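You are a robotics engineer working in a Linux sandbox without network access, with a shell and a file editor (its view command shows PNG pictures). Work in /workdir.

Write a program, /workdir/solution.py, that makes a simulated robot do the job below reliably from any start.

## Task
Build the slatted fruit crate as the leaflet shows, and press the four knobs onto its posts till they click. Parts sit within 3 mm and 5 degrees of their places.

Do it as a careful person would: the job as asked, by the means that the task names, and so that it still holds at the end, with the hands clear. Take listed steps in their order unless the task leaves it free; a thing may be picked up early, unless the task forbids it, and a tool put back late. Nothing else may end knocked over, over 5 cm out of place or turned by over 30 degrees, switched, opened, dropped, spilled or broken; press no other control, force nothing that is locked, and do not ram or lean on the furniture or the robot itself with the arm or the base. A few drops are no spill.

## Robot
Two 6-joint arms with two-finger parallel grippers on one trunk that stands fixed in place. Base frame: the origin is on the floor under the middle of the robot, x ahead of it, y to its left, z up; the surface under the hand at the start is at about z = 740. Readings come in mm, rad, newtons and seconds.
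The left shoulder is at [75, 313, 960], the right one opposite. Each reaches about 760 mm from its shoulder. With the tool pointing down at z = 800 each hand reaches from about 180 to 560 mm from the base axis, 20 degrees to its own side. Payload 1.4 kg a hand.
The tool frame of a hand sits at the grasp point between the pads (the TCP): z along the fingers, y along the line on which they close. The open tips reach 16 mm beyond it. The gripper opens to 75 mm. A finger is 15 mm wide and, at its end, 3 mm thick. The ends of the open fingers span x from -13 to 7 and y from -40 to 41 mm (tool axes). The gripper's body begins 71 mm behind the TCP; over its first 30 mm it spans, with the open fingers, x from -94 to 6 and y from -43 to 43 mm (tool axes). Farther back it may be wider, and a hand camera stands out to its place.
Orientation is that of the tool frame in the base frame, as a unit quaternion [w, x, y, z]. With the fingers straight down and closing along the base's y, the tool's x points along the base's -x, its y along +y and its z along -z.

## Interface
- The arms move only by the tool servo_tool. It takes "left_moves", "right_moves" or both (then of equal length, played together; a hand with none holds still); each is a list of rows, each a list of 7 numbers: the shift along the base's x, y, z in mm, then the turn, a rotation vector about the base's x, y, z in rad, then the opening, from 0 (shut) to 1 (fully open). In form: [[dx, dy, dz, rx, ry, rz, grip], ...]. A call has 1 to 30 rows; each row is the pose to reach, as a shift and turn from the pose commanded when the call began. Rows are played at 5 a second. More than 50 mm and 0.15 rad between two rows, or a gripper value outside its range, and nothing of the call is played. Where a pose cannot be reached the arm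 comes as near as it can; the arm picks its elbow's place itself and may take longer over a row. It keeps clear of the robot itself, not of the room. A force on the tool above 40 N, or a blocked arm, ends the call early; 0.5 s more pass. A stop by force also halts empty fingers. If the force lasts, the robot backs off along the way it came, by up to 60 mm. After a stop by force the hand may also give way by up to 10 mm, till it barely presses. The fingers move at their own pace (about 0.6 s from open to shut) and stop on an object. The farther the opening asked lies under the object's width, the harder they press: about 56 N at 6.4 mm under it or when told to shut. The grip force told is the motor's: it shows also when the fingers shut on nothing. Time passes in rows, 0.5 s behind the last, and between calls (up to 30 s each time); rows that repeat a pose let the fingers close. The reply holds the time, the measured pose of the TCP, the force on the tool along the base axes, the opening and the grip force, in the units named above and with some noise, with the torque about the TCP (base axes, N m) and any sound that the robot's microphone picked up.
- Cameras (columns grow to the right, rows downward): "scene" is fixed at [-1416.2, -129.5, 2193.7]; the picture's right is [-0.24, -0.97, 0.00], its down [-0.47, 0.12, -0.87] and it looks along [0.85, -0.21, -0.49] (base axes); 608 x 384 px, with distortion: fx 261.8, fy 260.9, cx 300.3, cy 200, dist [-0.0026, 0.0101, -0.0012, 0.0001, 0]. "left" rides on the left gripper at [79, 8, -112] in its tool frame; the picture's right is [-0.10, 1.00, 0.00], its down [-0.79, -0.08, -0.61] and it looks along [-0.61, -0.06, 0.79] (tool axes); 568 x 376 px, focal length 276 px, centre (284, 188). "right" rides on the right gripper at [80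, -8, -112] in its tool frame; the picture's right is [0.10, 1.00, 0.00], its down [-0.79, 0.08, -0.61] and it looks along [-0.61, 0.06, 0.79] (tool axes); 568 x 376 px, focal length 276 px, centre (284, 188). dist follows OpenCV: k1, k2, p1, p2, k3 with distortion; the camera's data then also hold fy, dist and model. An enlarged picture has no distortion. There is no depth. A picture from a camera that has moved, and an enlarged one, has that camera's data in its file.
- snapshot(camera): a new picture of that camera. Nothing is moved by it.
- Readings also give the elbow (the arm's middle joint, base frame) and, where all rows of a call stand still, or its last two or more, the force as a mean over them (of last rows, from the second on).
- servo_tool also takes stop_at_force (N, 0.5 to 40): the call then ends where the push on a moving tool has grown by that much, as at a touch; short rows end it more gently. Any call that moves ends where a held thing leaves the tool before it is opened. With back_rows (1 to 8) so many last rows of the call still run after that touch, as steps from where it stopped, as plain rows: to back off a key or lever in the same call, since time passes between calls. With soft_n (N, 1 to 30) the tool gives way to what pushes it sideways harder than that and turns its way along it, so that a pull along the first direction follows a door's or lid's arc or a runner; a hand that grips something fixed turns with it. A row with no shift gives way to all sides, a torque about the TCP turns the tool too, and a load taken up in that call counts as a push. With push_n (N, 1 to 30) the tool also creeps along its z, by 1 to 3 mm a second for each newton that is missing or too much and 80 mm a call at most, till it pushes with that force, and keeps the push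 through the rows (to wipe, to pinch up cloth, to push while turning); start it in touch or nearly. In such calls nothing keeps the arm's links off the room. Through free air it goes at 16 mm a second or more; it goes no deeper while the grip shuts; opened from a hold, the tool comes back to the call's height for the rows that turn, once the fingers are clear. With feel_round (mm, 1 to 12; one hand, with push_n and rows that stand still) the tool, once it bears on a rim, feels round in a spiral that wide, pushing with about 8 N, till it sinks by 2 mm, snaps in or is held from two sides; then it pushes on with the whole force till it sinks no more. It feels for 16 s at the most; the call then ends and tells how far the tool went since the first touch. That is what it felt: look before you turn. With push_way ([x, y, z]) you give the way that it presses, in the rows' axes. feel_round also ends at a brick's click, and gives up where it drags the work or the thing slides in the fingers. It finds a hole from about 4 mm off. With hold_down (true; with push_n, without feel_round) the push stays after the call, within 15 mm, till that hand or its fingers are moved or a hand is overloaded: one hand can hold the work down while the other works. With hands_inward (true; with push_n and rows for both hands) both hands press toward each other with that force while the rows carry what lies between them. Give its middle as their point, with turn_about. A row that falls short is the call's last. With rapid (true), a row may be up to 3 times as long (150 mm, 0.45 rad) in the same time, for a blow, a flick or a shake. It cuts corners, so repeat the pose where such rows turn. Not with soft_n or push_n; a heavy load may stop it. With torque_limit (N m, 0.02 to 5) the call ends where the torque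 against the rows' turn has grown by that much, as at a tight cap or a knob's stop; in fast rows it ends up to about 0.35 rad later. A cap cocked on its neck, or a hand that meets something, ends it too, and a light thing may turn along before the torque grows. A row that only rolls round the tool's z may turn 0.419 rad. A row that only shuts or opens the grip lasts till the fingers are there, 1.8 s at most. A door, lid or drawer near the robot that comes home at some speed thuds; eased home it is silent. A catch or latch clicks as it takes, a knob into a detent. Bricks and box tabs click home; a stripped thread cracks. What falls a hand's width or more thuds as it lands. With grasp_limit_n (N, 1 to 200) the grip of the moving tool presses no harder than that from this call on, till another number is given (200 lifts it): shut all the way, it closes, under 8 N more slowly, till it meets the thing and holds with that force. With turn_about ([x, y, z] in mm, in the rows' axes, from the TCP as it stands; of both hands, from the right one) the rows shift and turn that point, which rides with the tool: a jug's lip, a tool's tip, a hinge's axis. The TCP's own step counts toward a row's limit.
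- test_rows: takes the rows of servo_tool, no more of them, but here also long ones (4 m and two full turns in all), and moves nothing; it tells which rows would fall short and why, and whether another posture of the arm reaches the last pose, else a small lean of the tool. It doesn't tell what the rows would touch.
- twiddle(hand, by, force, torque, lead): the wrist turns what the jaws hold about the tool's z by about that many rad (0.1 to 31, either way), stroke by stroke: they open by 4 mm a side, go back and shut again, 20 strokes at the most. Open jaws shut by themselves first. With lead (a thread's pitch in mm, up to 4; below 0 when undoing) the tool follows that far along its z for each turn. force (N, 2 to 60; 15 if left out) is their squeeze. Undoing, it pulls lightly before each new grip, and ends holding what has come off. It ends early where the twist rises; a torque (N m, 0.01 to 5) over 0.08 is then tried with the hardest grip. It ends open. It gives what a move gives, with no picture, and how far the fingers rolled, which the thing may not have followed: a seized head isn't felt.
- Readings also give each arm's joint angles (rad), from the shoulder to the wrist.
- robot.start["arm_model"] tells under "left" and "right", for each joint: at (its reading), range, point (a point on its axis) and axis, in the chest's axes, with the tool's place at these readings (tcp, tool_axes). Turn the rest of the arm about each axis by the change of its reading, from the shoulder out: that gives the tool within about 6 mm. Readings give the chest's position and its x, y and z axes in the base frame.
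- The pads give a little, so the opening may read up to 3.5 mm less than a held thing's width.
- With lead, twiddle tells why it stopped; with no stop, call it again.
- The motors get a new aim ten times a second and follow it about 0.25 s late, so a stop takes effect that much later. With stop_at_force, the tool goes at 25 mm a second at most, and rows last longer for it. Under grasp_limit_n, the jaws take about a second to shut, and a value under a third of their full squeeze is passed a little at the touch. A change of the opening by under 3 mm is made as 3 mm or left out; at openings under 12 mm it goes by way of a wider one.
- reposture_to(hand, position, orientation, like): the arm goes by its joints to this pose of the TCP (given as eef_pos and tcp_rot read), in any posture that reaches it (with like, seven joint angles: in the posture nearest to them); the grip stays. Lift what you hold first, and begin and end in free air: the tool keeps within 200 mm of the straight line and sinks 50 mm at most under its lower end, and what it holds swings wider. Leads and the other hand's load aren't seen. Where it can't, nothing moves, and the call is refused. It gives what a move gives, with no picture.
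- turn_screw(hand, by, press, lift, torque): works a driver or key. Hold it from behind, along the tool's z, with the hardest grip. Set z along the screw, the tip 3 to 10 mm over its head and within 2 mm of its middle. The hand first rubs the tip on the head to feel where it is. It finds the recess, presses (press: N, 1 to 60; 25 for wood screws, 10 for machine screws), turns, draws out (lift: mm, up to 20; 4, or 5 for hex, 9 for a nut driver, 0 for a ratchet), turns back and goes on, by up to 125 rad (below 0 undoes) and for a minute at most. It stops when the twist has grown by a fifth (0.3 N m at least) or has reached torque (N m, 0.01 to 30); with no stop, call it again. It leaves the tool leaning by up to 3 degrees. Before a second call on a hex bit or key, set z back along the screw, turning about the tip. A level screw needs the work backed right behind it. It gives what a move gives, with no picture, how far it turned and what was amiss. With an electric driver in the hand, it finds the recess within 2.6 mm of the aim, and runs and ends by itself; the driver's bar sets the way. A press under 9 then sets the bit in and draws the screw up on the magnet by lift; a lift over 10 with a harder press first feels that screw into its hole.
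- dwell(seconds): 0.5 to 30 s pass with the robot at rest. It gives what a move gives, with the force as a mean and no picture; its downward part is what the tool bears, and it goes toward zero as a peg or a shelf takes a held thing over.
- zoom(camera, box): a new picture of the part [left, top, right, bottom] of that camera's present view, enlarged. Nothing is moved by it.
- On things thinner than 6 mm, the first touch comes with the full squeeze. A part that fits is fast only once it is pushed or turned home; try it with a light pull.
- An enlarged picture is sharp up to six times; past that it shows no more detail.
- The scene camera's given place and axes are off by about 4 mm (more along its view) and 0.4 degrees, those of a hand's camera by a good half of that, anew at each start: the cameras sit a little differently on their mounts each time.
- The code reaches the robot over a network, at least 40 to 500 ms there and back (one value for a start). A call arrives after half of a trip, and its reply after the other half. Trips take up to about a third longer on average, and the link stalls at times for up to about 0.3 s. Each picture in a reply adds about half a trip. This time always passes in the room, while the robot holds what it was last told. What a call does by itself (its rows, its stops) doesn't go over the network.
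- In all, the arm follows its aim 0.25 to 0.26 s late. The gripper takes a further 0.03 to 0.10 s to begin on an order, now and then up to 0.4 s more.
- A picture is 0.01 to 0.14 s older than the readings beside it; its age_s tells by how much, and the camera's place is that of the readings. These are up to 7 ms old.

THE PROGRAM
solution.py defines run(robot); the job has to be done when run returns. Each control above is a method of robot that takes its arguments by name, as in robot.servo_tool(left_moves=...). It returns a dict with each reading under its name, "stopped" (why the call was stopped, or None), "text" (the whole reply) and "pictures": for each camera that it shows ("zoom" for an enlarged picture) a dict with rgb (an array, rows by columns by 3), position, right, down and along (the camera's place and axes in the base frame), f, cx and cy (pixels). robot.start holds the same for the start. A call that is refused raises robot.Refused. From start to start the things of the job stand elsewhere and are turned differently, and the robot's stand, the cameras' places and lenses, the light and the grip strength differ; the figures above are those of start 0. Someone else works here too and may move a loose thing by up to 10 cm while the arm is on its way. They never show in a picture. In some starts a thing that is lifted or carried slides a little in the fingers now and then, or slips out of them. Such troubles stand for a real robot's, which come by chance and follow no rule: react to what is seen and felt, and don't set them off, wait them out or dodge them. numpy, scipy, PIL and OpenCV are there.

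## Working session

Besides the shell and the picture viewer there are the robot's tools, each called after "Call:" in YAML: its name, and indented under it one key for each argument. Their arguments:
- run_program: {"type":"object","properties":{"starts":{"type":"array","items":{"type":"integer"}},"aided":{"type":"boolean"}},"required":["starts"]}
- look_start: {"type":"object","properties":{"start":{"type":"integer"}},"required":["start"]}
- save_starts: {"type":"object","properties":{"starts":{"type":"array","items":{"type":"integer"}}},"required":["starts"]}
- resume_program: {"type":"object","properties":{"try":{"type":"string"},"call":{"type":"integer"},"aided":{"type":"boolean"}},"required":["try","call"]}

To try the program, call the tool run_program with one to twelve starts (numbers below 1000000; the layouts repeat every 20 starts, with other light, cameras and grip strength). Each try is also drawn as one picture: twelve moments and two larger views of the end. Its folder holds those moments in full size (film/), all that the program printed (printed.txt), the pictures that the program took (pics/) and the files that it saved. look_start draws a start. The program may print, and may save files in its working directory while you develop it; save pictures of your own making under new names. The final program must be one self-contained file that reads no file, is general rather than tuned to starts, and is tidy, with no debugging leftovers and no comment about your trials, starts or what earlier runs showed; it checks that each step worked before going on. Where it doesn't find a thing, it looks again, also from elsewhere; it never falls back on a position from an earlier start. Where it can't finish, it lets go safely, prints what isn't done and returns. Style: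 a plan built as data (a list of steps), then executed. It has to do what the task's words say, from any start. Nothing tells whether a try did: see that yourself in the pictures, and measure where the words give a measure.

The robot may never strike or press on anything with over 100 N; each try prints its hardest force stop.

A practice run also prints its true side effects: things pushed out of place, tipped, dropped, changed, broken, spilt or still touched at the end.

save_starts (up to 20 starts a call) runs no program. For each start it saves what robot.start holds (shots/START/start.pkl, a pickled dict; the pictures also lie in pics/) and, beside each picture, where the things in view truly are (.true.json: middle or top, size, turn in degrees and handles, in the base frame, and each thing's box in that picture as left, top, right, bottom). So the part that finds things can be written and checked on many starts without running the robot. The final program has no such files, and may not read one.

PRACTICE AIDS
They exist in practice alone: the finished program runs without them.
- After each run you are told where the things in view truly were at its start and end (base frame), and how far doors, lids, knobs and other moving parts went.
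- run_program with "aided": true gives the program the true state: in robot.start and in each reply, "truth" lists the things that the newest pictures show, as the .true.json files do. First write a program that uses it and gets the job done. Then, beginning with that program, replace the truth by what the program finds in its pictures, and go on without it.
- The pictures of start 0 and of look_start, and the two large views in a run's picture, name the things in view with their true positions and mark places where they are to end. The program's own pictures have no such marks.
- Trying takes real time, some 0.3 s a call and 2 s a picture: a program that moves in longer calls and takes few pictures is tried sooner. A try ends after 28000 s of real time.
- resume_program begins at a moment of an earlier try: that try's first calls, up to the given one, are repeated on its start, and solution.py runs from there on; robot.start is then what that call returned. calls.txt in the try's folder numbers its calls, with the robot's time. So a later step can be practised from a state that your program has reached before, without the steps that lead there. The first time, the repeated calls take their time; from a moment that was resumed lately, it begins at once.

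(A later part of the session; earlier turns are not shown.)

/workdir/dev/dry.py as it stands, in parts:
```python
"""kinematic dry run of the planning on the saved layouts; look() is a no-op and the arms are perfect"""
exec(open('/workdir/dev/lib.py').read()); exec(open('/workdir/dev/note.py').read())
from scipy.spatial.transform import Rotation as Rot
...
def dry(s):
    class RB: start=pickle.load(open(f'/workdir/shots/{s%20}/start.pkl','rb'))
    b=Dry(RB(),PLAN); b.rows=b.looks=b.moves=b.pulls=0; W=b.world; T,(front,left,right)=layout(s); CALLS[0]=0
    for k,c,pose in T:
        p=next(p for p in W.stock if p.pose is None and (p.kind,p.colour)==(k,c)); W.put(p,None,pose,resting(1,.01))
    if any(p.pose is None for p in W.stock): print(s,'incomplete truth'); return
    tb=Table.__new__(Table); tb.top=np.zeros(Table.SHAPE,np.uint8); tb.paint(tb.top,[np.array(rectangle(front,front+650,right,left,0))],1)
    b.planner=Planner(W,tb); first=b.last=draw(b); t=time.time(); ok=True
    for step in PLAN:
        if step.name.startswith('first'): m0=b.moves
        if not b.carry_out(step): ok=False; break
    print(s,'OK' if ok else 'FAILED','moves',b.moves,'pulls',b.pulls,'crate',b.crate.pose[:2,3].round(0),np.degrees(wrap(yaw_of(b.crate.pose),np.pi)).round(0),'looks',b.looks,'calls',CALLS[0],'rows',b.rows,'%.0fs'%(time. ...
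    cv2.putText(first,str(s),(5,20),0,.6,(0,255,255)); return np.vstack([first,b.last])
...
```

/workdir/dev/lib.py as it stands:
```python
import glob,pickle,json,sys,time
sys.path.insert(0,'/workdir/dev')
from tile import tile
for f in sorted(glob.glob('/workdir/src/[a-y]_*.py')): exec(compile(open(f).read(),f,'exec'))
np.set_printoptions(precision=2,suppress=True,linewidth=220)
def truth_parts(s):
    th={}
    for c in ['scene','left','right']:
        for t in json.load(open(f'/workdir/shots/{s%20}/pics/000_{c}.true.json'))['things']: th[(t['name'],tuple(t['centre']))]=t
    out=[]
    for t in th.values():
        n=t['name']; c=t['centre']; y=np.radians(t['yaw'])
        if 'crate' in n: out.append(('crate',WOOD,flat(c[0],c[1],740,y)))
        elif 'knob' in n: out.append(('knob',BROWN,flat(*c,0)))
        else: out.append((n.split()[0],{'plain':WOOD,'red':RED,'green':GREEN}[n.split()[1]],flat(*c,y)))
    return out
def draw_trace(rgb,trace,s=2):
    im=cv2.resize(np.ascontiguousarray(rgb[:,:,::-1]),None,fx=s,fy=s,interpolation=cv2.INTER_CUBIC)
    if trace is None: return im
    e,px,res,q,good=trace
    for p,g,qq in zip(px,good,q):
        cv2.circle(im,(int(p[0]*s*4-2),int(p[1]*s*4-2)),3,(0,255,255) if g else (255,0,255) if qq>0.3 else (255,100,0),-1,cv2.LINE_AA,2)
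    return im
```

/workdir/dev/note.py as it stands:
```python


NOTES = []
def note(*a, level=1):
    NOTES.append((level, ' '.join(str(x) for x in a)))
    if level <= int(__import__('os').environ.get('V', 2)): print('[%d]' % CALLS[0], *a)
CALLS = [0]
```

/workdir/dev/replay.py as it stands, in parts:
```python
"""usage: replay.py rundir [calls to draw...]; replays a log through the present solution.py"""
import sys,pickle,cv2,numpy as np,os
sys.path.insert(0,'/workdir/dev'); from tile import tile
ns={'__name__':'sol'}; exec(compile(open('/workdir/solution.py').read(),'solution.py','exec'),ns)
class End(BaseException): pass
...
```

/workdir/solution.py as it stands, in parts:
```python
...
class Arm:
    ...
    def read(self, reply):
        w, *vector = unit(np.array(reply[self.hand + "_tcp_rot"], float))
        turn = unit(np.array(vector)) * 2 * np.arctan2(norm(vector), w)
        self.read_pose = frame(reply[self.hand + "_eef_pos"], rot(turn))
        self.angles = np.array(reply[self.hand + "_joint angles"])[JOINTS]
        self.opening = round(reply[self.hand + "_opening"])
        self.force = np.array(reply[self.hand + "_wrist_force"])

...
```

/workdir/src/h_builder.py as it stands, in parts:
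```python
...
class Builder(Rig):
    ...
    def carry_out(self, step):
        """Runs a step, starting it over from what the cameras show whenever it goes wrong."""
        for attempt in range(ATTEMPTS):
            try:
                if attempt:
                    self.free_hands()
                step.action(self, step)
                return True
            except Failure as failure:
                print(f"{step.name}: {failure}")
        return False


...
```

```bash
cd /workdir && export OMP_NUM_THREADS=1 OPENBLAS_NUM_THREADS=1 && time V=1 python3 dev/dry.py 0 2>&1 | tail -60
```

```text
multiprocessing.pool.RemoteTraceback: 
"""
Traceback (most recent call last):
  File "/workdir/dev/dry.py", line 41, in dry
    if not b.carry_out(step): ok=False; break
           ~~~~~~~~~~~^^^^^^
  File "/workdir/src/h_builder.py", line 298, in carry_out
    step.action(self, step)
    ~~~~~~~~~~~^^^^^^^^^^^^
  File "/workdir/src/h_builder.py", line 34, in survey
    views += [self.view(arm, view) for view in VIEWS[:6]]
              ~~~~~~~~~^^^^^^^^^^^
  File "/workdir/src/h_builder.py", line 28, in view
    return picture, arm.camera(), self.world.blind(arm, picture)[0]
                                  ~~~~~~~~~~~~~~~~^^^^^^^^^^^^^^
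  File "/workdir/src/d_world.py", line 158, in blind
    scale = picture.f / 276
            ^^^^^^^^^
AttributeError: 'NoneType' object has no attribute 'f'
"""

The above exception was the direct cause of the following exception:

Traceback (most recent call last):
  File "/workdir/dev/dry.py", line 46, in <module>
    ims=[i for i in Pool(2).map(dry,[int(a) for a in sys.argv[1:]] or range(20),1) if i is not None]
                    ~~~~~~~~~~~^^^^^^^^^^^^^^^^^^^^^^^^^^^^^^^^^^^^^^^^^^^^^^^^^^^
AttributeError: 'NoneType' object has no attribute 'f'
real	0m0.643s
user	0m0.519s
sys	0m0.071s
```

```bash
cd /workdir && sed -i 's/for step in PLAN:/for step in PLAN[1:]:/' dev/dry.py && export OMP_NUM_THREADS=1 OPENBLAS_NUM_THREADS=1 && time V=1 python3 dev/dry.py 0 2>&1 | tail -70
```

```text
[0] crate place [412.   120.    -2.25] cost 1.77 [knob, knob]
[0] take left knob [360.   1. 752.] hold [1. 0. 8.] 0.0
[5] set down knob [280. -30. 752.] -56.0
[8] crate place [412.   120.    -2.25] cost 1.77 [knob]
[8] take left knob [430.  95. 752.] hold [1. 0. 8.] 0.0
[14] set down knob [280. 220. 752.] -20.0
[19] crate place [412.   120.    -2.25] cost 1.77 []
[19] pull left [-116.  -82.  111.] to [412. 120.] -129.0
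[24] crate place [412.   120.    -2.25] cost 0.18 []
[24] take left short plain slat [529. 340. 749.] hold [-38.   0.  10.] 0.0
[35] entered [ -0.   0. -12.   0.  -0. -12.] [0.  0.4 0. ] None
[38] seated short plain slat [0. 0. 0.] [0. 0. 0.] [0 0]
[38] take left short plain slat [376. 378. 749.] hold [-38.   0.  10.] 0.0
[49] entered [  0.   0. -12.  -0.  -0. -12.] [0.  0.4 0. ] None
[52] seated short plain slat [0. 0. 0.] [0. 0. 0.] [0 0]
[52] take right long plain slat [ 513. -297.  749.] hold [-65.   0.  12.] 0.3
[62] entered [ -0.   0. -12.   0.  -0. -12.] [0.1 0.5 0.4] None
[65] seated long plain slat [0. 0. 0.] [0. 0. 0.] [0 0]
[65] take right long plain slat [ 488. -127.  749.] hold [-70.   0.  11.] 0.15
[76] entered [ -0.  -0. -12.   0.   0. -12.] [0.1 0.5 0.4] None
[79] seated long plain slat [0. 0. 0.] [0. 0. 0.] [0 0]
[79] take left short plain slat [559. 396. 749.] hold [-35.   0.  11.] 0.15
[89] entered [ -0.   0. -12.   0.  -0. -12.] [0.  0.4 0. ] None
[92] seated short plain slat [0. 0. 0.] [0. 0. 0.] [0 0]
[92] take left short plain slat [566. 480. 749.] hold [-35.   0.  11.] 0.15
[101] entered [  0.   0. -12.  -0.  -0. -12.] [0.  0.4 0. ] None
[104] seated short plain slat [0. 0. 0.] [0. 0. 0.] [0 0]
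[104] take right long red slat [ 509. -346.  749.] hold [-65.   0.  12.] 0.3
[114] entered [ -0.   0. -12.   0.  -0. -12.] [0.1 0.5 0.4] None
[117] seated long red slat [0. 0. 0.] [0. 0. 0.] [0 0]
[117] take right long red slat [ 481. -169.  749.] hold [-70.   0.  11.] 0.15
[128] entered [ -0.  -0. -12.   0.   0. -12.] [0.1 0.5 0.4] None
[131] seated long red slat [0. 0. 0.] [0. 0. 0.] [0 0]
[131] take left short plain slat [555. 287. 749.] hold [-20.   0.  10.] 0.0
[136] set down short plain slat [550. 320. 749.] 0.0
[139] take left short plain slat [550. 320. 749.] hold [-38.   0.  10.] 0.0
[148] entered [ -0.   0. -12.   0.  -0. -12.] [0.  0.4 0. ] None
[150] seated short plain slat [0. 0. 0.] [0. 0. 0.] [0 0]
[150] crate place [412.   120.    -2.25] cost 0.11 []
[150] crate place [412.   120.    -2.25] cost 0.11 []
[150] crate place [412.   120.    -2.25] cost 0.11 []
last two short slats: no part for this step can be brought within reach
[151] crate place [412.   120.    -2.25] cost 0.11 []
[151] crate place [412.   120.    -2.25] cost 0.11 []
[151] crate place [412.   120.    -2.25] cost 0.11 []
last two short slats: no part for this step can be brought within reach
[152] crate place [412.   120.    -2.25] cost 0.11 []
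[152] crate place [412.   120.    -2.25] cost 0.11 []
[152] crate place [412.   120.    -2.25] cost 0.11 []
last two short slats: no part for this step can be brought within reach
[153] crate place [412.   120.    -2.25] cost 0.11 []
[153] crate place [412.   120.    -2.25] cost 0.11 []
[153] crate place [412.   120.    -2.25] cost 0.11 []
last two short slats: no part for this step can be brought within reach
[154] crate place [412.   120.    -2.25] cost 0.11 []
[154] crate place [412.   120.    -2.25] cost 0.11 []
[154] crate place [412.   120.    -2.25] cost 0.11 []
last two short slats: no part for this step can be brought within reach
[155] crate place [412.   120.    -2.25] cost 0.11 []
[155] crate place [412.   120.    -2.25] cost 0.11 []
[155] crate place [412.   120.    -2.25] cost 0.11 []
last two short slats: no part for this step can be brought within reach
0 FAILED moves 3 pulls 1 crate [412. 120.] 51.0 looks 94 calls 155 rows 899 27s
real	0m27.829s
user	0m27.525s
sys	0m0.280s
```

```bash
cd /workdir && export OMP_NUM_THREADS=1 OPENBLAS_NUM_THREADS=1 && time V=0 python3 dev/dry.py 2>&1 | uniq -c | tail -70
```

```text
      1 1 OK moves 2 pulls 1 crate [436. -40.] 69.0 looks 148 calls 226 rows 1372 10s
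      1 2 OK moves 1 pulls 1 crate [ 412. -120.] 36.0 looks 142 calls 215 rows 1290 10s
      1 3 OK moves 0 pulls 1 crate [ 436. -180.] -10.0 looks 136 calls 206 rows 1281 11s
      6 last two short slats: no part for this step can be brought within reach
      1 0 FAILED moves 3 pulls 1 crate [412. 120.] 51.0 looks 94 calls 155 rows 899 33s
      1 [2]    UNREACHABLE row -0.34 [  36.  281. 1012.] route
      1 [3]    UNREACHABLE row -0.29 [  53.  267. 1021.] route
      1 4 OK moves 2 pulls 1 crate [400.  20.] 88.0 looks 148 calls 231 rows 1446 12s
      1 6 OK moves 2 pulls 1 crate [472.   0.] 59.0 looks 148 calls 230 rows 1357 10s
      6 two long red slats: no part for this step can be brought within reach
      1 5 FAILED moves 3 pulls 1 crate [412.  20.] -87.0 looks 78 calls 133 rows 846 23s
      1 7 OK moves 2 pulls 1 crate [ 424. -100.] 36.0 looks 148 calls 224 rows 1383 12s
      1 8 OK moves 4 pulls 1 crate [460. 120.] 40.0 looks 160 calls 249 rows 1403 13s
      1 9 OK moves 4 pulls 1 crate [460. -40.] 61.0 looks 160 calls 241 rows 1498 11s
      6 last two short slats: no part for this step can be brought within reach
      1 10 FAILED moves 2 pulls 1 crate [412.  20.] -85.0 looks 88 calls 147 rows 999 23s
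      1 11 OK moves 4 pulls 1 crate [400.  20.] -89.0 looks 160 calls 245 rows 1574 16s
      1 12 OK moves 2 pulls 1 crate [424.  20.] 82.0 looks 148 calls 227 rows 1372 11s
      1 13 OK moves 2 pulls 1 crate [ 484. -140.] -31.0 looks 148 calls 229 rows 1418 12s
      1 15 OK moves 0 pulls 1 crate [ 376. -180.] 3.0 looks 136 calls 203 rows 1268 10s
      1 14 OK moves 6 pulls 1 crate [448.  -0.] 67.0 looks 172 calls 270 rows 1646 18s
      6 four knobs: no part for this step can be brought within reach
      1 16 FAILED moves 2 pulls 1 crate [424. -80.] 44.0 looks 139 calls 217 rows 1262 15s
      1 18 OK moves 2 pulls 1 crate [ 400. -200.] -1.0 looks 148 calls 222 rows 1371 10s
      6 last two short slats: no part for this step can be brought within reach
      1 17 FAILED moves 1 pulls 1 crate [484.  60.] 60.0 looks 82 calls 138 rows 831 21s
      1 19 OK moves 2 pulls 1 crate [ 460. -120.] -20.0 looks 148 calls 226 rows 1374 10s
real	2m33.673s
user	4m49.133s
sys	0m2.186s
```

View /workdir/dev/t.png

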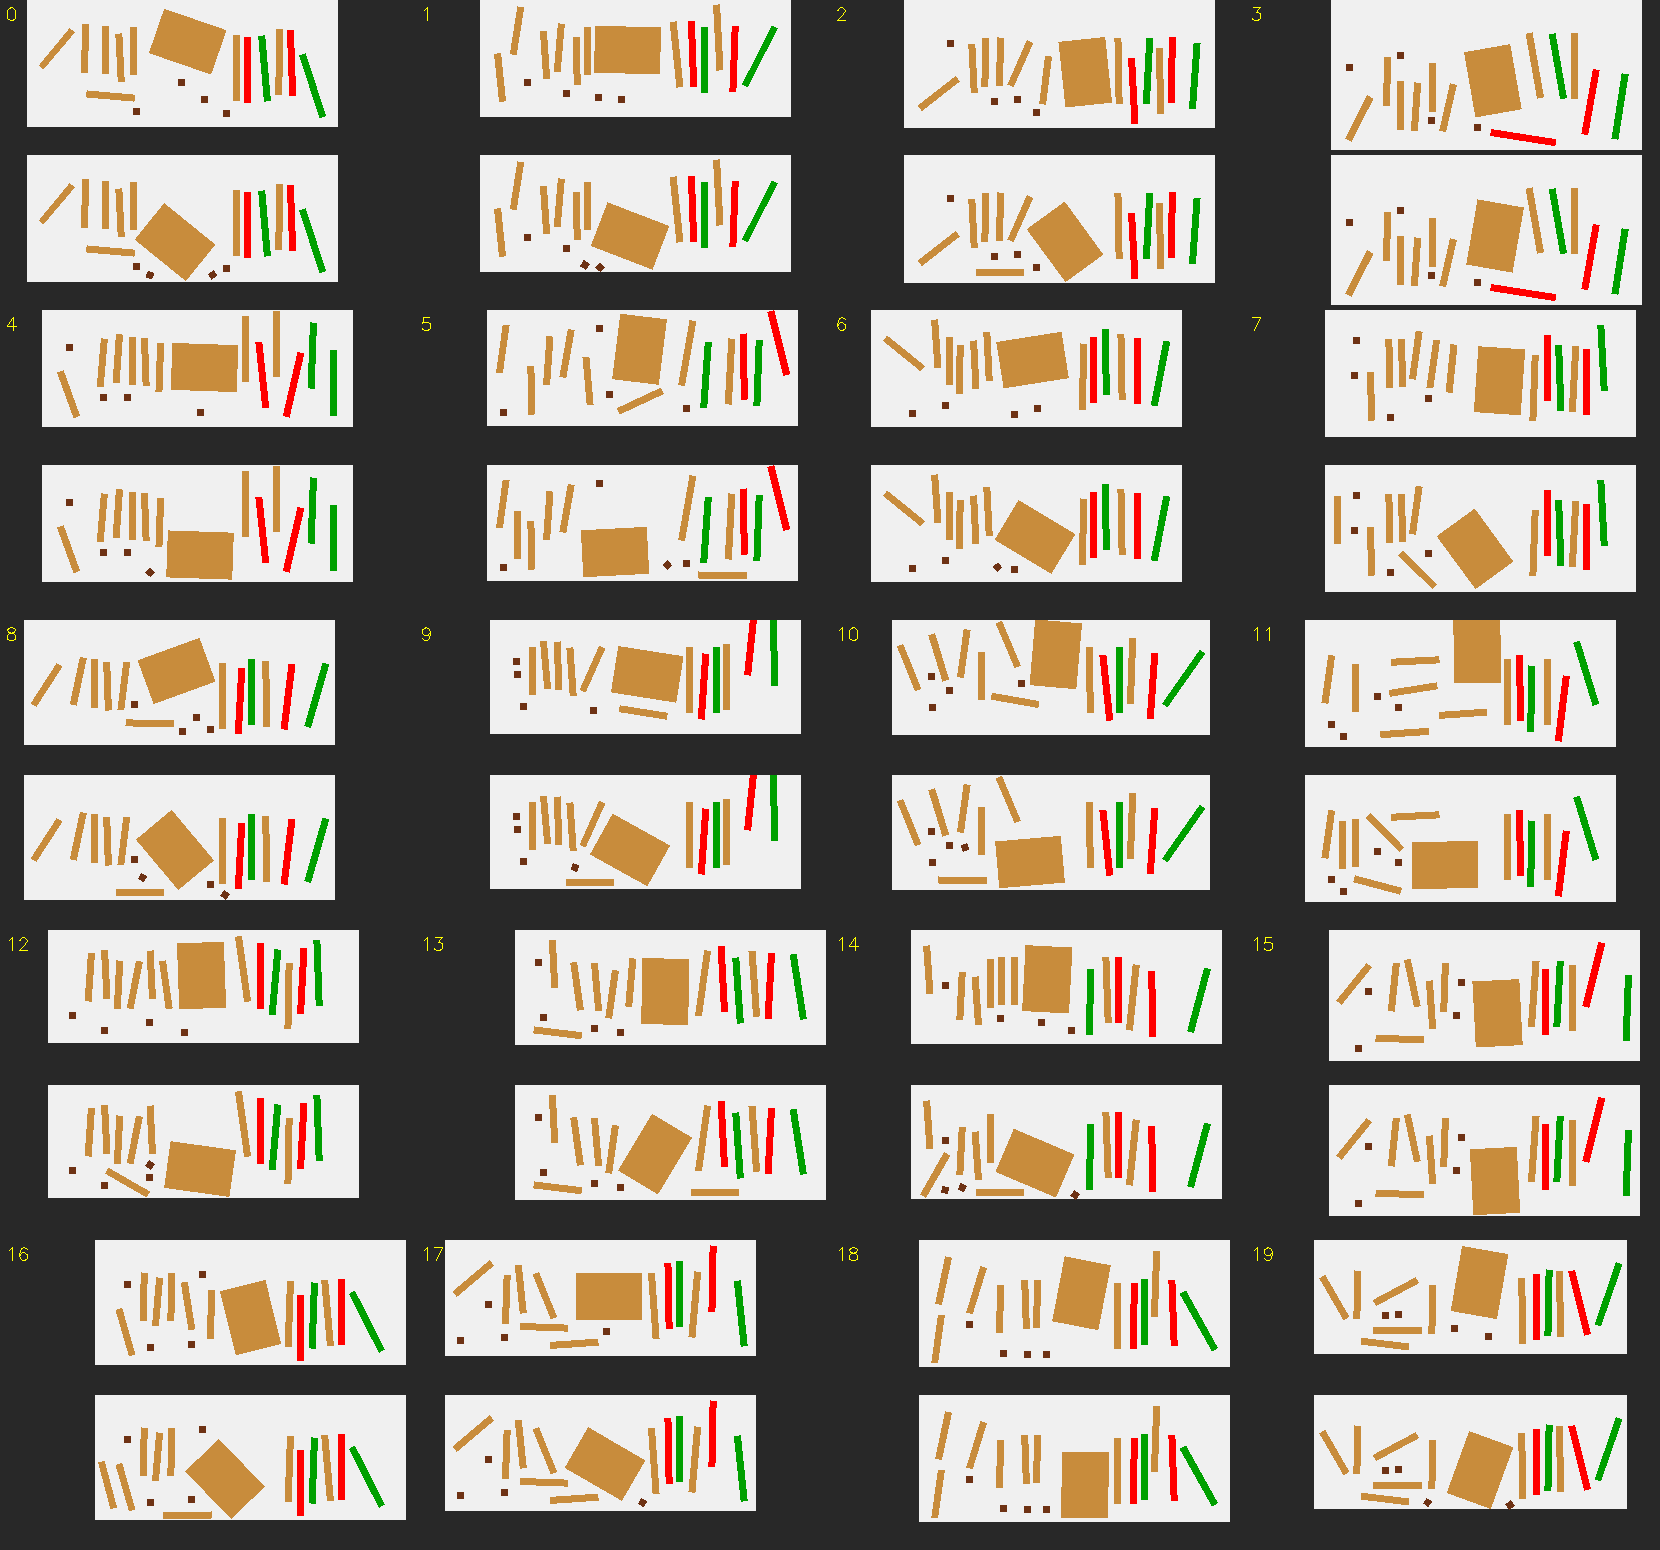

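```bash
cd /workdir && cat > dev/recorder.py <<'EOF'


class Recorder:
    """DEV: logs all calls for replay."""
    def __init__(self, robot):
        self.robot, self.start, self.Refused, self.log = robot, robot.start, robot.Refused, []
        self.log.append(('start', {}, robot.start))
    def __getattr__(self, name):
        def call(**kw):
            r = getattr(self.robot, name)(**kw)
            CALLS[0] += 1
            k = dict(r)
            k['pictures'] = {n: dict(p, rgb=cv2.imencode('.png', p['rgb'])[1]) for n, p in r.get('pictures', {}).items()}
            self.log.append((name, kw, k))
            return r
        return call
    def save(self):
        import pickle
        pickle.dump(self.log, open('log.pkl', 'wb'))
        open('notes.txt', 'w').write('\n'.join(l for _, l in NOTES) + '\n')


np.set_printoptions(precision=2, suppress=True, linewidth=200)
real_run = run
def run(robot):
    import time
    robot = Recorder(robot); t = time.process_time()
    try:
        real_run(robot)
    finally:
        print('calls', CALLS[0], 'cpu %.0f' % (time.process_time() - t), 'sim %.0f' % robot.log[-1][2].get('time_s', 0))
        robot.save()
EOF
cat > dev/note.py <<'EOF'


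NOTES, CALLS = [], [0]
def note(*a, level=1):
    NOTES.append((level, '[%d] ' % CALLS[0] + '  ' * (level - 1) + ' '.join(str(x) for x in a)))
    if level <= int(__import__('os').environ.get('V', 0)): print(NOTES[-1][1])
EOF
cat > dev/build.py <<'EOF'
import sys,glob
final='final' in sys.argv
src=''.join(open(f).read() for f in sorted(glob.glob('/workdir/src/[a-z]_*.py')))
if final: src=''.join(l for l in src.splitlines(True) if '# DEV' not in l)
else:
    src=src.replace('print(f"{step.name}: {failure}")','note(f"FAIL {step.name}: {failure}", level=0)')
    src+=open('/workdir/dev/note.py').read()+open('/workdir/dev/recorder.py').read()
    for extra in sys.argv[1:]: src+='\n'+open(extra).read()
compile(src,'solution.py','exec'); open('/workdir/solution.py','w').write(src); print(len(src.splitlines()),'lines','final' if final else 'dev')
EOF
python3 dev/build.py
```

```text
1727 lines dev
```

Call:
run_program:
  starts: [1]

```text
start 1: the program crashed; ended at 671 s after 470 calls; force stops 0; side effects: huacal knob1 is still touched; picture: runs/010_start1/film.png
truly, at the start (base frame, mm): crate floor middle [560.0, -30.0, 809.0], turned 89.0 degrees; short plain slat middle [555.0, 130.0, 749.0], turned 0.0 degrees; short plain slat middle [516.0, 173.0, 749.0], turned 1.0 degrees; long plain slat middle [610.0, -393.0, 749.0], turned 3.0 degrees; long plain slat middle [542.0, -226.0, 749.0], turned 6.0 degrees; short plain slat middle [569.0, 243.0, 749.0], turned -5.0 degrees; short plain slat middle [540.0, 300.0, 749.0], turned 4.0 degrees; long red slat middle [543.0, -290.0, 749.0], turned 2.0 degrees; long red slat middle [524.0, -456.0, 749.0], turned -2.0 degrees; short plain slat middle [450.0, 480.0, 749.0], turned -174.0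 degrees; short plain slat middle [637.0, 412.0, 749.0], turned -9.0 degrees; long green slat middle [534.0, -559.0, 749.0], turned 153.0 degrees; long green slat middle [520.0, -338.0, 749.0], turned 0.0 degrees; corner knob middle [369.0, 87.0, 752.0], turned 78.0 degrees; corner knob middle [360.0, -7.0, 752.0], turned 10.0 degrees; corner knob middle [385.0, 215.0, 752.0], turned -14.0 degrees
truly, at the end (base frame, mm): crate floor middle [449.0, -26.0, 809.0], turned 69.0 degrees; short plain slat middle [408.0, -133.0, 801.0], turned -21.0 degrees; short plain slat middle [490.0, 81.0, 765.0], turned -21.0 degrees; long plain slat middle [374.0, 2.0, 783.0], turned 69.0 degrees; long plain slat middle [524.0, -55.0, 783.0], turned 69.0 degrees; short plain slat middle [408.0, -134.0, 765.0], turned -22.0 degrees; short plain slat middle [491.0, 81.0, 801.0], turned -21.0 degrees; long red slat middle [524.0, -56.0, 819.0], turned 69.0 degrees; long red slat middle [375.0, 2.0, 819.0], turned 69.0 degrees; short plain slat middle [490.0, 81.0, 837.0], turned 159.0 degrees; short plain slat middle [408.0, -133.0, 837.0], turned -21.0 degrees; long green slat middle [375.0, 2.0, 855.0], turned -111.0 degrees; long green slat middle [644.0, -104.0, 749.0], turned 93.0 degrees; corner knob middle [564.0, 51.0, 906.0], turned 86.0 degrees; corner knob middle [327.0, 199.0, 752.0], turned 13.0 degrees; corner knob middle [385.0, 215.0, 752.0], turned -14.0 degrees
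[468] FAIL four knobs: the crate is no longer where it was
calls 470 cpu 75 sim 0
Traceback (most recent call last):
  File "solution.py", line 1724, in run
    real_run(robot)
    ~~~~~~~~^^^^^^^
  File "solution.py", line 1686, in run
    if not builder.carry_out(step):
           ~~~~~~~~~~~~~~~~~^^^^^^
  File "solution.py", line 1651, in carry_out
    self.free_hands()
    ~~~~~~~~~~~~~~~^^
  File "solution.py", line 1633, in free_hands
    poses, effort = self.planner.spots(part, [(arm, hold) for hold in FITTING_HOLDS[part.kind]])
                    ~~~~~~~~~~~~~~~~~~^^^^^^^^^^^^^^^^^^^^^^^^^^^^^^^^^^^^^^^^^^^^^^^^^^^^^^^^^^
  File "solution.py", line 1247, in spots
    taken.append(outline(self.crate, self.crate.pose, 12 if len(zone) else elbow_room(part) - 8))
                 ~~~~~~~^^^^^^^^^^^^^^^^^^^^^^^^^^^^^^^^^^^^^^^^^^^^^^^^^^^^^^^^^^^^^^^^^^^^^^^^
  File "solution.py", line 910, in outline
    return apply(flat(*pose[:3, 3], yaw_of(pose)), rectangle(-x, x, -y, y, 0))
                       ~~~~^^^^^^^
TypeError: 'NoneType' object is not subscriptable
```

```bash
cd /workdir && ls runs/010_start1 && grep -v '\]   ' runs/010_start1/notes.txt | cut -c1-170 | head -150
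```

```text
calls.txt
film
film.png
log.pkl
notes.txt
pics
printed.txt
solution.py
[3] gone {crate: array([1837.55,    0.19])}
[3] gone {long green slat: array([550.46,   0.07])}
[3] gone {knob: array([103.  ,   0.53])}
[5] gone {crate: array([1998.84,    0.14])}
[5] gone {knob: array([108.4 ,   0.42])}
[9] gone {knob: array([108.2 ,   0.26])}
[11] gone {knob: array([102.86,   0.42])}
[13] gone {knob: array([111.76,   0.55])}
[13] mount [ 1.48 -2.   -0.53] [ 0.16 -0.12 -0.27 -1.36 -0.64  0.97]
[16] gone {knob: array([90.54,  0.56])}
[18] gone {knob: array([100.47,   0.39])}
[26] mount [0.17 2.95 4.89] [-0.48  0.32 -0.03 -1.26 -1.55 -3.12]
[57] crate place [448.   -20.     1.21] cost 1.91 [short plain slat, knob, knob]
[57] take left short plain slat [560. 131. 749.] hold [-35.   0.  12.] 0.2
[69] set down short plain slat [530. 360. 749.] 0.0
[77] crate place [448.   -20.     1.21] cost 1.91 [knob, knob]
[77] take left knob [373.  89. 752.] hold [1. 0. 8.] 0.0
[90] set down knob [330. 130. 752.] -32.0
[98] crate place [448.   -20.     1.21] cost 1.91 [knob]
[98] take left knob [364.  -5. 752.] hold [1. 0. 8.] 0.0
[107] set down knob [330. 200. 752.] -43.0
[115] crate place [448.   -20.     1.21] cost 1.91 []
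[115] pull right [-115.   80.  110.] to [448. -20.] 69.0
[124] amiss {long green slat: array([411.35,   0.38])}
[129] crate place [453.93 -24.45   1.2 ] cost 0.46 []
[129] take left short plain slat [519. 176. 749.] hold [-35.   0.  11.] 0.15
[149] entered [ -0.3   0.3 -12.6   0.3   0.3 -13.5] [ 5.4 -2.5  0.9] None
[155] seated short plain slat [0.8 0.1 0.4] [ 0.5  0.5 -0.2] [254.77   1.  ]
[155] take left short plain slat [572. 246. 749.] hold [-20.   0.  12.] 0.45
[177] entered [  0.4  -0.7 -11.1   0.8  -0.7 -11.3] [-4.1  5.  -1.1] None
[182] seated short plain slat [ 0.  -0.  -0.3] [-0.3 -0.1 -0.2] [177.62   1.  ]
[182] take right long plain slat [ 547. -223.  749.] hold [-70.   0.  11.] 0.15
[201] entered [ -1.6  -0.2 -10.8  -1.6   0.1 -13.3] [ 4.1  2.  -0.1] None
[206] seated long plain slat [-0.2 -0.3  2.1] [ 0.2  0.8 -0.1] [258.99   0.99]
[206] take right long plain slat [ 616. -389.  749.] hold [-70.   0.  11.] 0.15
[229] entered [ -0.6   0.3 -11.   -0.6  -0.3 -10.3] [-2.4 -0.9 -0.7] None
[234] seated long plain slat [-0.2  0.2  1.4] [0.1 0.7 0.4] [270.04   0.95]
[234] take left short plain slat [543. 304. 749.] hold [-35.   0.  11.] 0.15
[260] entered [  0.1   0.6 -10.5   0.5   0.6 -10.5] [ 1.6 -0.5  1.1] None
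[265] seated short plain slat [ 0.8 -0.   0. ] [ 0.   0.2 -0.2] [229.69   0.94]
[265] take left short plain slat [530. 361. 749.] hold [-20.   0.  12.] 0.45
[288] entered [  0.8   0.6 -10.8   0.7   0.6 -10.8] [-2.1  2.7 -1.2] None
[293] seated short plain slat [ 0.4 -0.  -0.6] [-0.4  0.2 -0. ] [186.74   1.  ]
[293] take right long red slat [ 548. -286.  749.] hold [-70.   0.  11.] 0.15
[314] entered [ -0.2  -0.5 -14.   -0.2   0.2 -15.7] [5.4 2.7 1.1] None
[319] seated long red slat [-0.2 -0.5  0.6] [0.3 0.8 0.1] [408.84   1.  ]
[319] take right long red slat [ 531. -453.  749.] hold [-73.   0.  10.] 0.0
[340] entered [  2.1  -1.  -14.1   2.1  -0.7 -13.8] [0.2 0.2 1.1] None
[345] seated long red slat [-1.7 -0.5  1. ] [ 0.4  0.5 -0.2] [488.67   0.91]
[345] take left short plain slat [451. 484. 749.] hold [-35.   0.  11.] 0.15
[366] entered [ 1.  -0.4 -9.7  1.  -0.4 -9.7] [ 0.3 -0.5  0.8] None
[370] seated short plain slat [0.7 0.1 0.2] [ 0.3  0.4 -0.2] [235.65   1.  ]
[370] take left short plain slat [639. 417. 749.] hold [-20.   0.  12.] 0.45
[391] entered [  0.4   0.7 -12.6   0.1   0.7 -12.8] [ 0.3 -1.6  0.4] None
[395] seated short plain slat [ 0.4 -0.1  0.2] [ 0.1 -0.1 -0. ] [213.47   0.96]
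[395] take right long green slat [ 526. -334.  749.] hold [-70.   0.  11.] 0.15
[415] entered [ 0.7 -2.5 -6.   0.6 -2.2 -7.8] [5.3 3.6 8. ] None
[425] entered [ 0.7 -0.4 -7.2  0.6  1.6 -9.7] [4.3 2.5 9.2] None
[429] seated long green slat [ 0.7 -0.1 25.2] [0.8 0.4 0.3] [328.83   0.99]
[429] take right long green slat [ 542. -557.  749.] hold [-70.   0.  11.] 0.15
[444] amiss {crate: array([871.39,   0.61])}
[450] entered [ -0.1  -0.3 -11.2  -0.1  -0.4 -10.7] [0.5 0.5 0.8] None
[454] seated long green slat [-0.7 -0.4 -1.3] [ 0.1 -0.5 -0. ] [434.99   0.97]
[454] take left knob [330. 131. 752.] hold [-3.  0.  9.] 0.6
[468] amiss {crate: array([53.65,  0.74])}
[468] gone {crate: array([53.62,  0.64])}
[468] FAIL four knobs: the crate is no longer where it was
```

View /workdir/runs/010_start1/film.png

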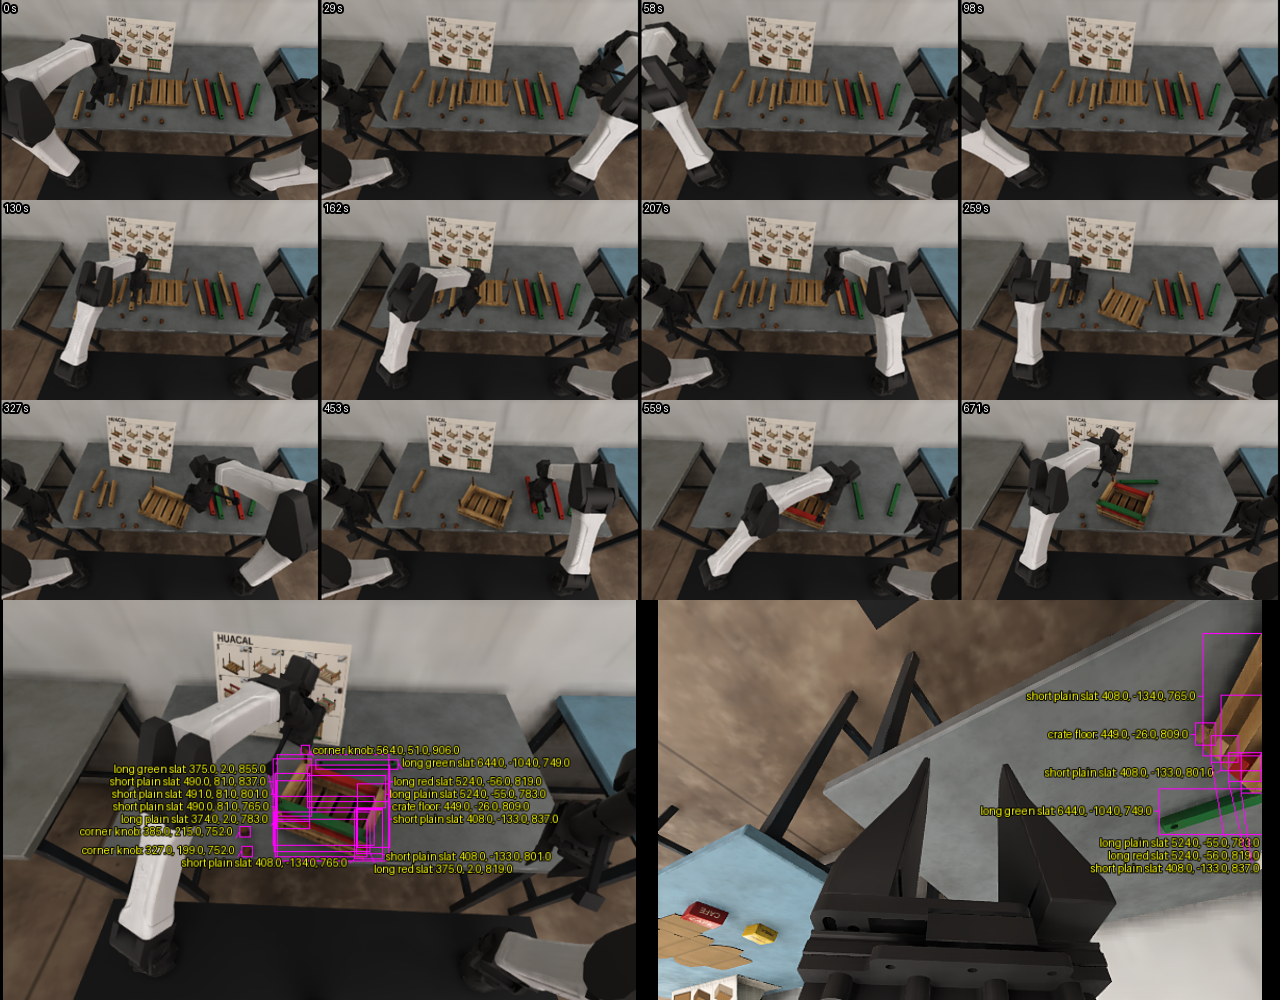

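```bash
cd /workdir && awk -F'[][]' '$2>=395 && $2<=470' runs/010_start1/notes.txt | cut -c1-170; tail -5 runs/010_start1/calls.txt; ls -la --time-style=full-iso runs/010_start1/ | head; cat runs/010_start1/printed.txt | head -20
```

```text
[395]   look l [ 0.9  1.3 -2. ] c89 l97 l89 l99 l19 s86 s59 s96
[395] seated short plain slat [ 0.4 -0.1  0.2] [ 0.1 -0.1 -0. ] [213.47   0.96]
[395] take right long green slat [ 526. -334.  749.] hold [-70.   0.  11.] 0.15
[398]   look r [-0.1  0.2  1.1] c74 l100 l95 l85 s75 s100
[400]   look r [-0.2 -0.9  1.7] c82 l99 l93
[402]   look r [-0.2  0.3  1.7] c73 l100
[402]   at long green slat [0.9 0.2 0.6] [ 0.1 -0.3 -0.1]
[405]   look r [-0.1 -0.1  0.9] c79 l99 l86
[409]   look r [-0.7  2.6  0.3] c86 l97 l96 l34 s93 s24 s55 k97
[411]   look r [-1.3  5.8 -2.5] c46 l96 l93 l42 s72 s94 s13 k92
[411]   line up [ 4.3  2.1  2.   4.3  3.8 -0.2]
[413]   look r [-0.4  2.6 -0.5] c32 l98 l92 l41 s91 s95 s10 k93
[413]   line up [0.2 0.5 3.1 0.2 0.1 1.7]
[415]   look r [-2.4  0.5 -0.2] c39 l99 l86 l35 s50 s75 s96 s42 k97
[415] entered [ 0.7 -2.5 -6.   0.6 -2.2 -7.8] [5.3 3.6 8. ] None
[417]   look r [-1.4  0.1 -1.3] c50 l98 l89 l35 s82 s92 s15 k100
[419]   look r [-1.3 -0.4 -1.4] c36 l99 l89 l36 s50 s79 s94 s35 k97
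[419]   line up [-1.6 -1.8  2.1 -1.6 -0.6  0.8]
[421]   look r [-1.2 -0.3 -0.5] c45 l99 l89 l33 s87 s93 s40 k96
[421]   line up [ 0.3 -0.3  3.9  0.3 -1.1  5.4]
[423]   look r [-0.4 -0.3  0.1] c40 l95 l89 l47 s83 s97 s39 k96
[423]   line up [ 0.7 -0.1  6.1  0.7 -0.7  7.6]
[425]   look r [-2.8  0.1 -0.3] c55 l99 l88 l38 s47 s94 s48 k100
[425] entered [ 0.7 -0.4 -7.2  0.6  1.6 -9.7] [4.3 2.5 9.2] None
[426]   release 2 above the seat [-4.2  0.3 27.9]
[429]   look r [-4.4  0.1 -3. ] c60 l99 l84 l50 s23 s97 s38 k100
[429] seated long green slat [ 0.7 -0.1 25.2] [0.8 0.4 0.3] [328.83   0.99]
[429] take right long green slat [ 542. -557.  749.] hold [-70.   0.  11.] 0.15
[433]   look r [ 0.1 -0.3  0.2] l98
[435]   look r [0.7 0.4 0.3] l99
[437]   look r [ 0.1 -0.   0.4] l100
[437]   at long green slat [ 0.8 -0.1  1.6] [-0.4 -0.6  0.1]
[440]   look r [-0.  0.  0.] l97
[444] amiss {crate: array([871.39,   0.61])}
[444]   look r [ 0.7 -1.  -0.3] c83 l0 l97 l96 l81 l25 s78 s91 s46
[446]   look r [-0.   0.5  0.2] c86 l0 l96 l97 l26 s45 s73 s91 s62
[446]   line up [-1.   1.   4.2 -1.   1.3  3.8]
[448]   look r [-0. -0.  0.] c85 l0 l97 l99 l24 s46 s68 s91 s63
[448]   line up [-0.5  0.6  4.2 -0.5  0.8  3.8]
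[450]   look r [-0.  -0.2  0.1] c86 l0 l95 l99 l22 s44 s92 s98 s54
[450] entered [ -0.1  -0.3 -11.2  -0.1  -0.4 -10.7] [0.5 0.5 0.8] None
[451]   release 2 above the seat [0.2 0.  1.2]
[454]   look r [ 0.1 -0.7  0. ] c87 l0 l97 l100 l23 s79 s86
[454] seated long green slat [-0.7 -0.4 -1.3] [ 0.1 -0.5 -0. ] [434.99   0.97]
[454] take left knob [330. 131. 752.] hold [-3.  0.  9.] 0.6
[457]   look l [-0.9  1.5 -0.7] c84 l0 l88 l100 l87 l48 s77 s100 k100 k100
[459]   look l [-1.   0.7 -0.3] c82 l0 l97 l100 l96 l100 l54 s88 s100 k100 k100 k100
[461]   look l [0.2 1.8 0.1] c79 l90 l100 l100 l100 l48 s90 k98 k100 k96
[461]   at knob [-1.4 -0.5  0.1] [-0.1  0.1  0.2]
[464]   look l [-0.6  1.  -0.7] c85 l97 l98 l55 s99 s100 k100 k100
[468] amiss {crate: array([53.65,  0.74])}
[468] gone {crate: array([53.62,  0.64])}
[468]   look l [-0. -0. -0.] 
[468] FAIL four knobs: the crate is no longer where it was
[470]   look l [-0.  0.  0.] 
466 665.6 s servo_tool
467 668.3 s servo_tool
468 668.5 s snapshot
469 670.1 s servo_tool
470 670.3 s snapshot
total 56696
drwxr-xr-x  4 agent agent     4096 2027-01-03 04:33:58.502473696 +0000 .
drwxr-xr-x 24 agent agent     4096 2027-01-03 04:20:03.838443190 +0000 ..
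-rw-r--r--  1 agent agent    10295 1970-01-01 00:00:00.000000000 +0000 calls.txt
drwxr-xr-x  2 agent agent     4096 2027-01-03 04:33:58.470473695 +0000 film
-rw-r--r--  1 agent agent  1477258 1970-01-01 00:00:00.000000000 +0000 film.png
-rw-r--r--  1 agent agent 56419698 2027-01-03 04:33:31.486472709 +0000 log.pkl
-rw-r--r--  1 agent agent    18968 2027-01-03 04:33:31.492553719 +0000 notes.txt
drwxr-xr-x  2 agent agent    16384 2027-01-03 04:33:31.207536216 +0000 pics
-rw-r--r--  1 agent agent     1300 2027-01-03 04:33:31.492553719 +0000 printed.txt
[468] FAIL four knobs: the crate is no longer where it was
calls 470 cpu 75 sim 0
Traceback (most recent call last):
  File "solution.py", line 1724, in run
    real_run(robot)
    ~~~~~~~~^^^^^^^
  File "solution.py", line 1686, in run
    if not builder.carry_out(step):
           ~~~~~~~~~~~~~~~~~^^^^^^
  File "solution.py", line 1651, in carry_out
    self.free_hands()
    ~~~~~~~~~~~~~~~^^
  File "solution.py", line 1633, in free_hands
    poses, effort = self.planner.spots(part, [(arm, hold) for hold in FITTING_HOLDS[part.kind]])
                    ~~~~~~~~~~~~~~~~~~^^^^^^^^^^^^^^^^^^^^^^^^^^^^^^^^^^^^^^^^^^^^^^^^^^^^^^^^^^
  File "solution.py", line 1247, in spots
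```

```bash
cd /workdir && export OMP_NUM_THREADS=1 OPENBLAS_NUM_THREADS=1 && time S=1.2 python3 dev/replay.py runs/010_start1 413 415 417 423 425 429 2>&1 | tail
```

```text
replay ends at 430 servo_tool
calls 429 cpu 60 sim 0
real	1m0.321s
user	0m59.413s
sys	0m0.687s
```

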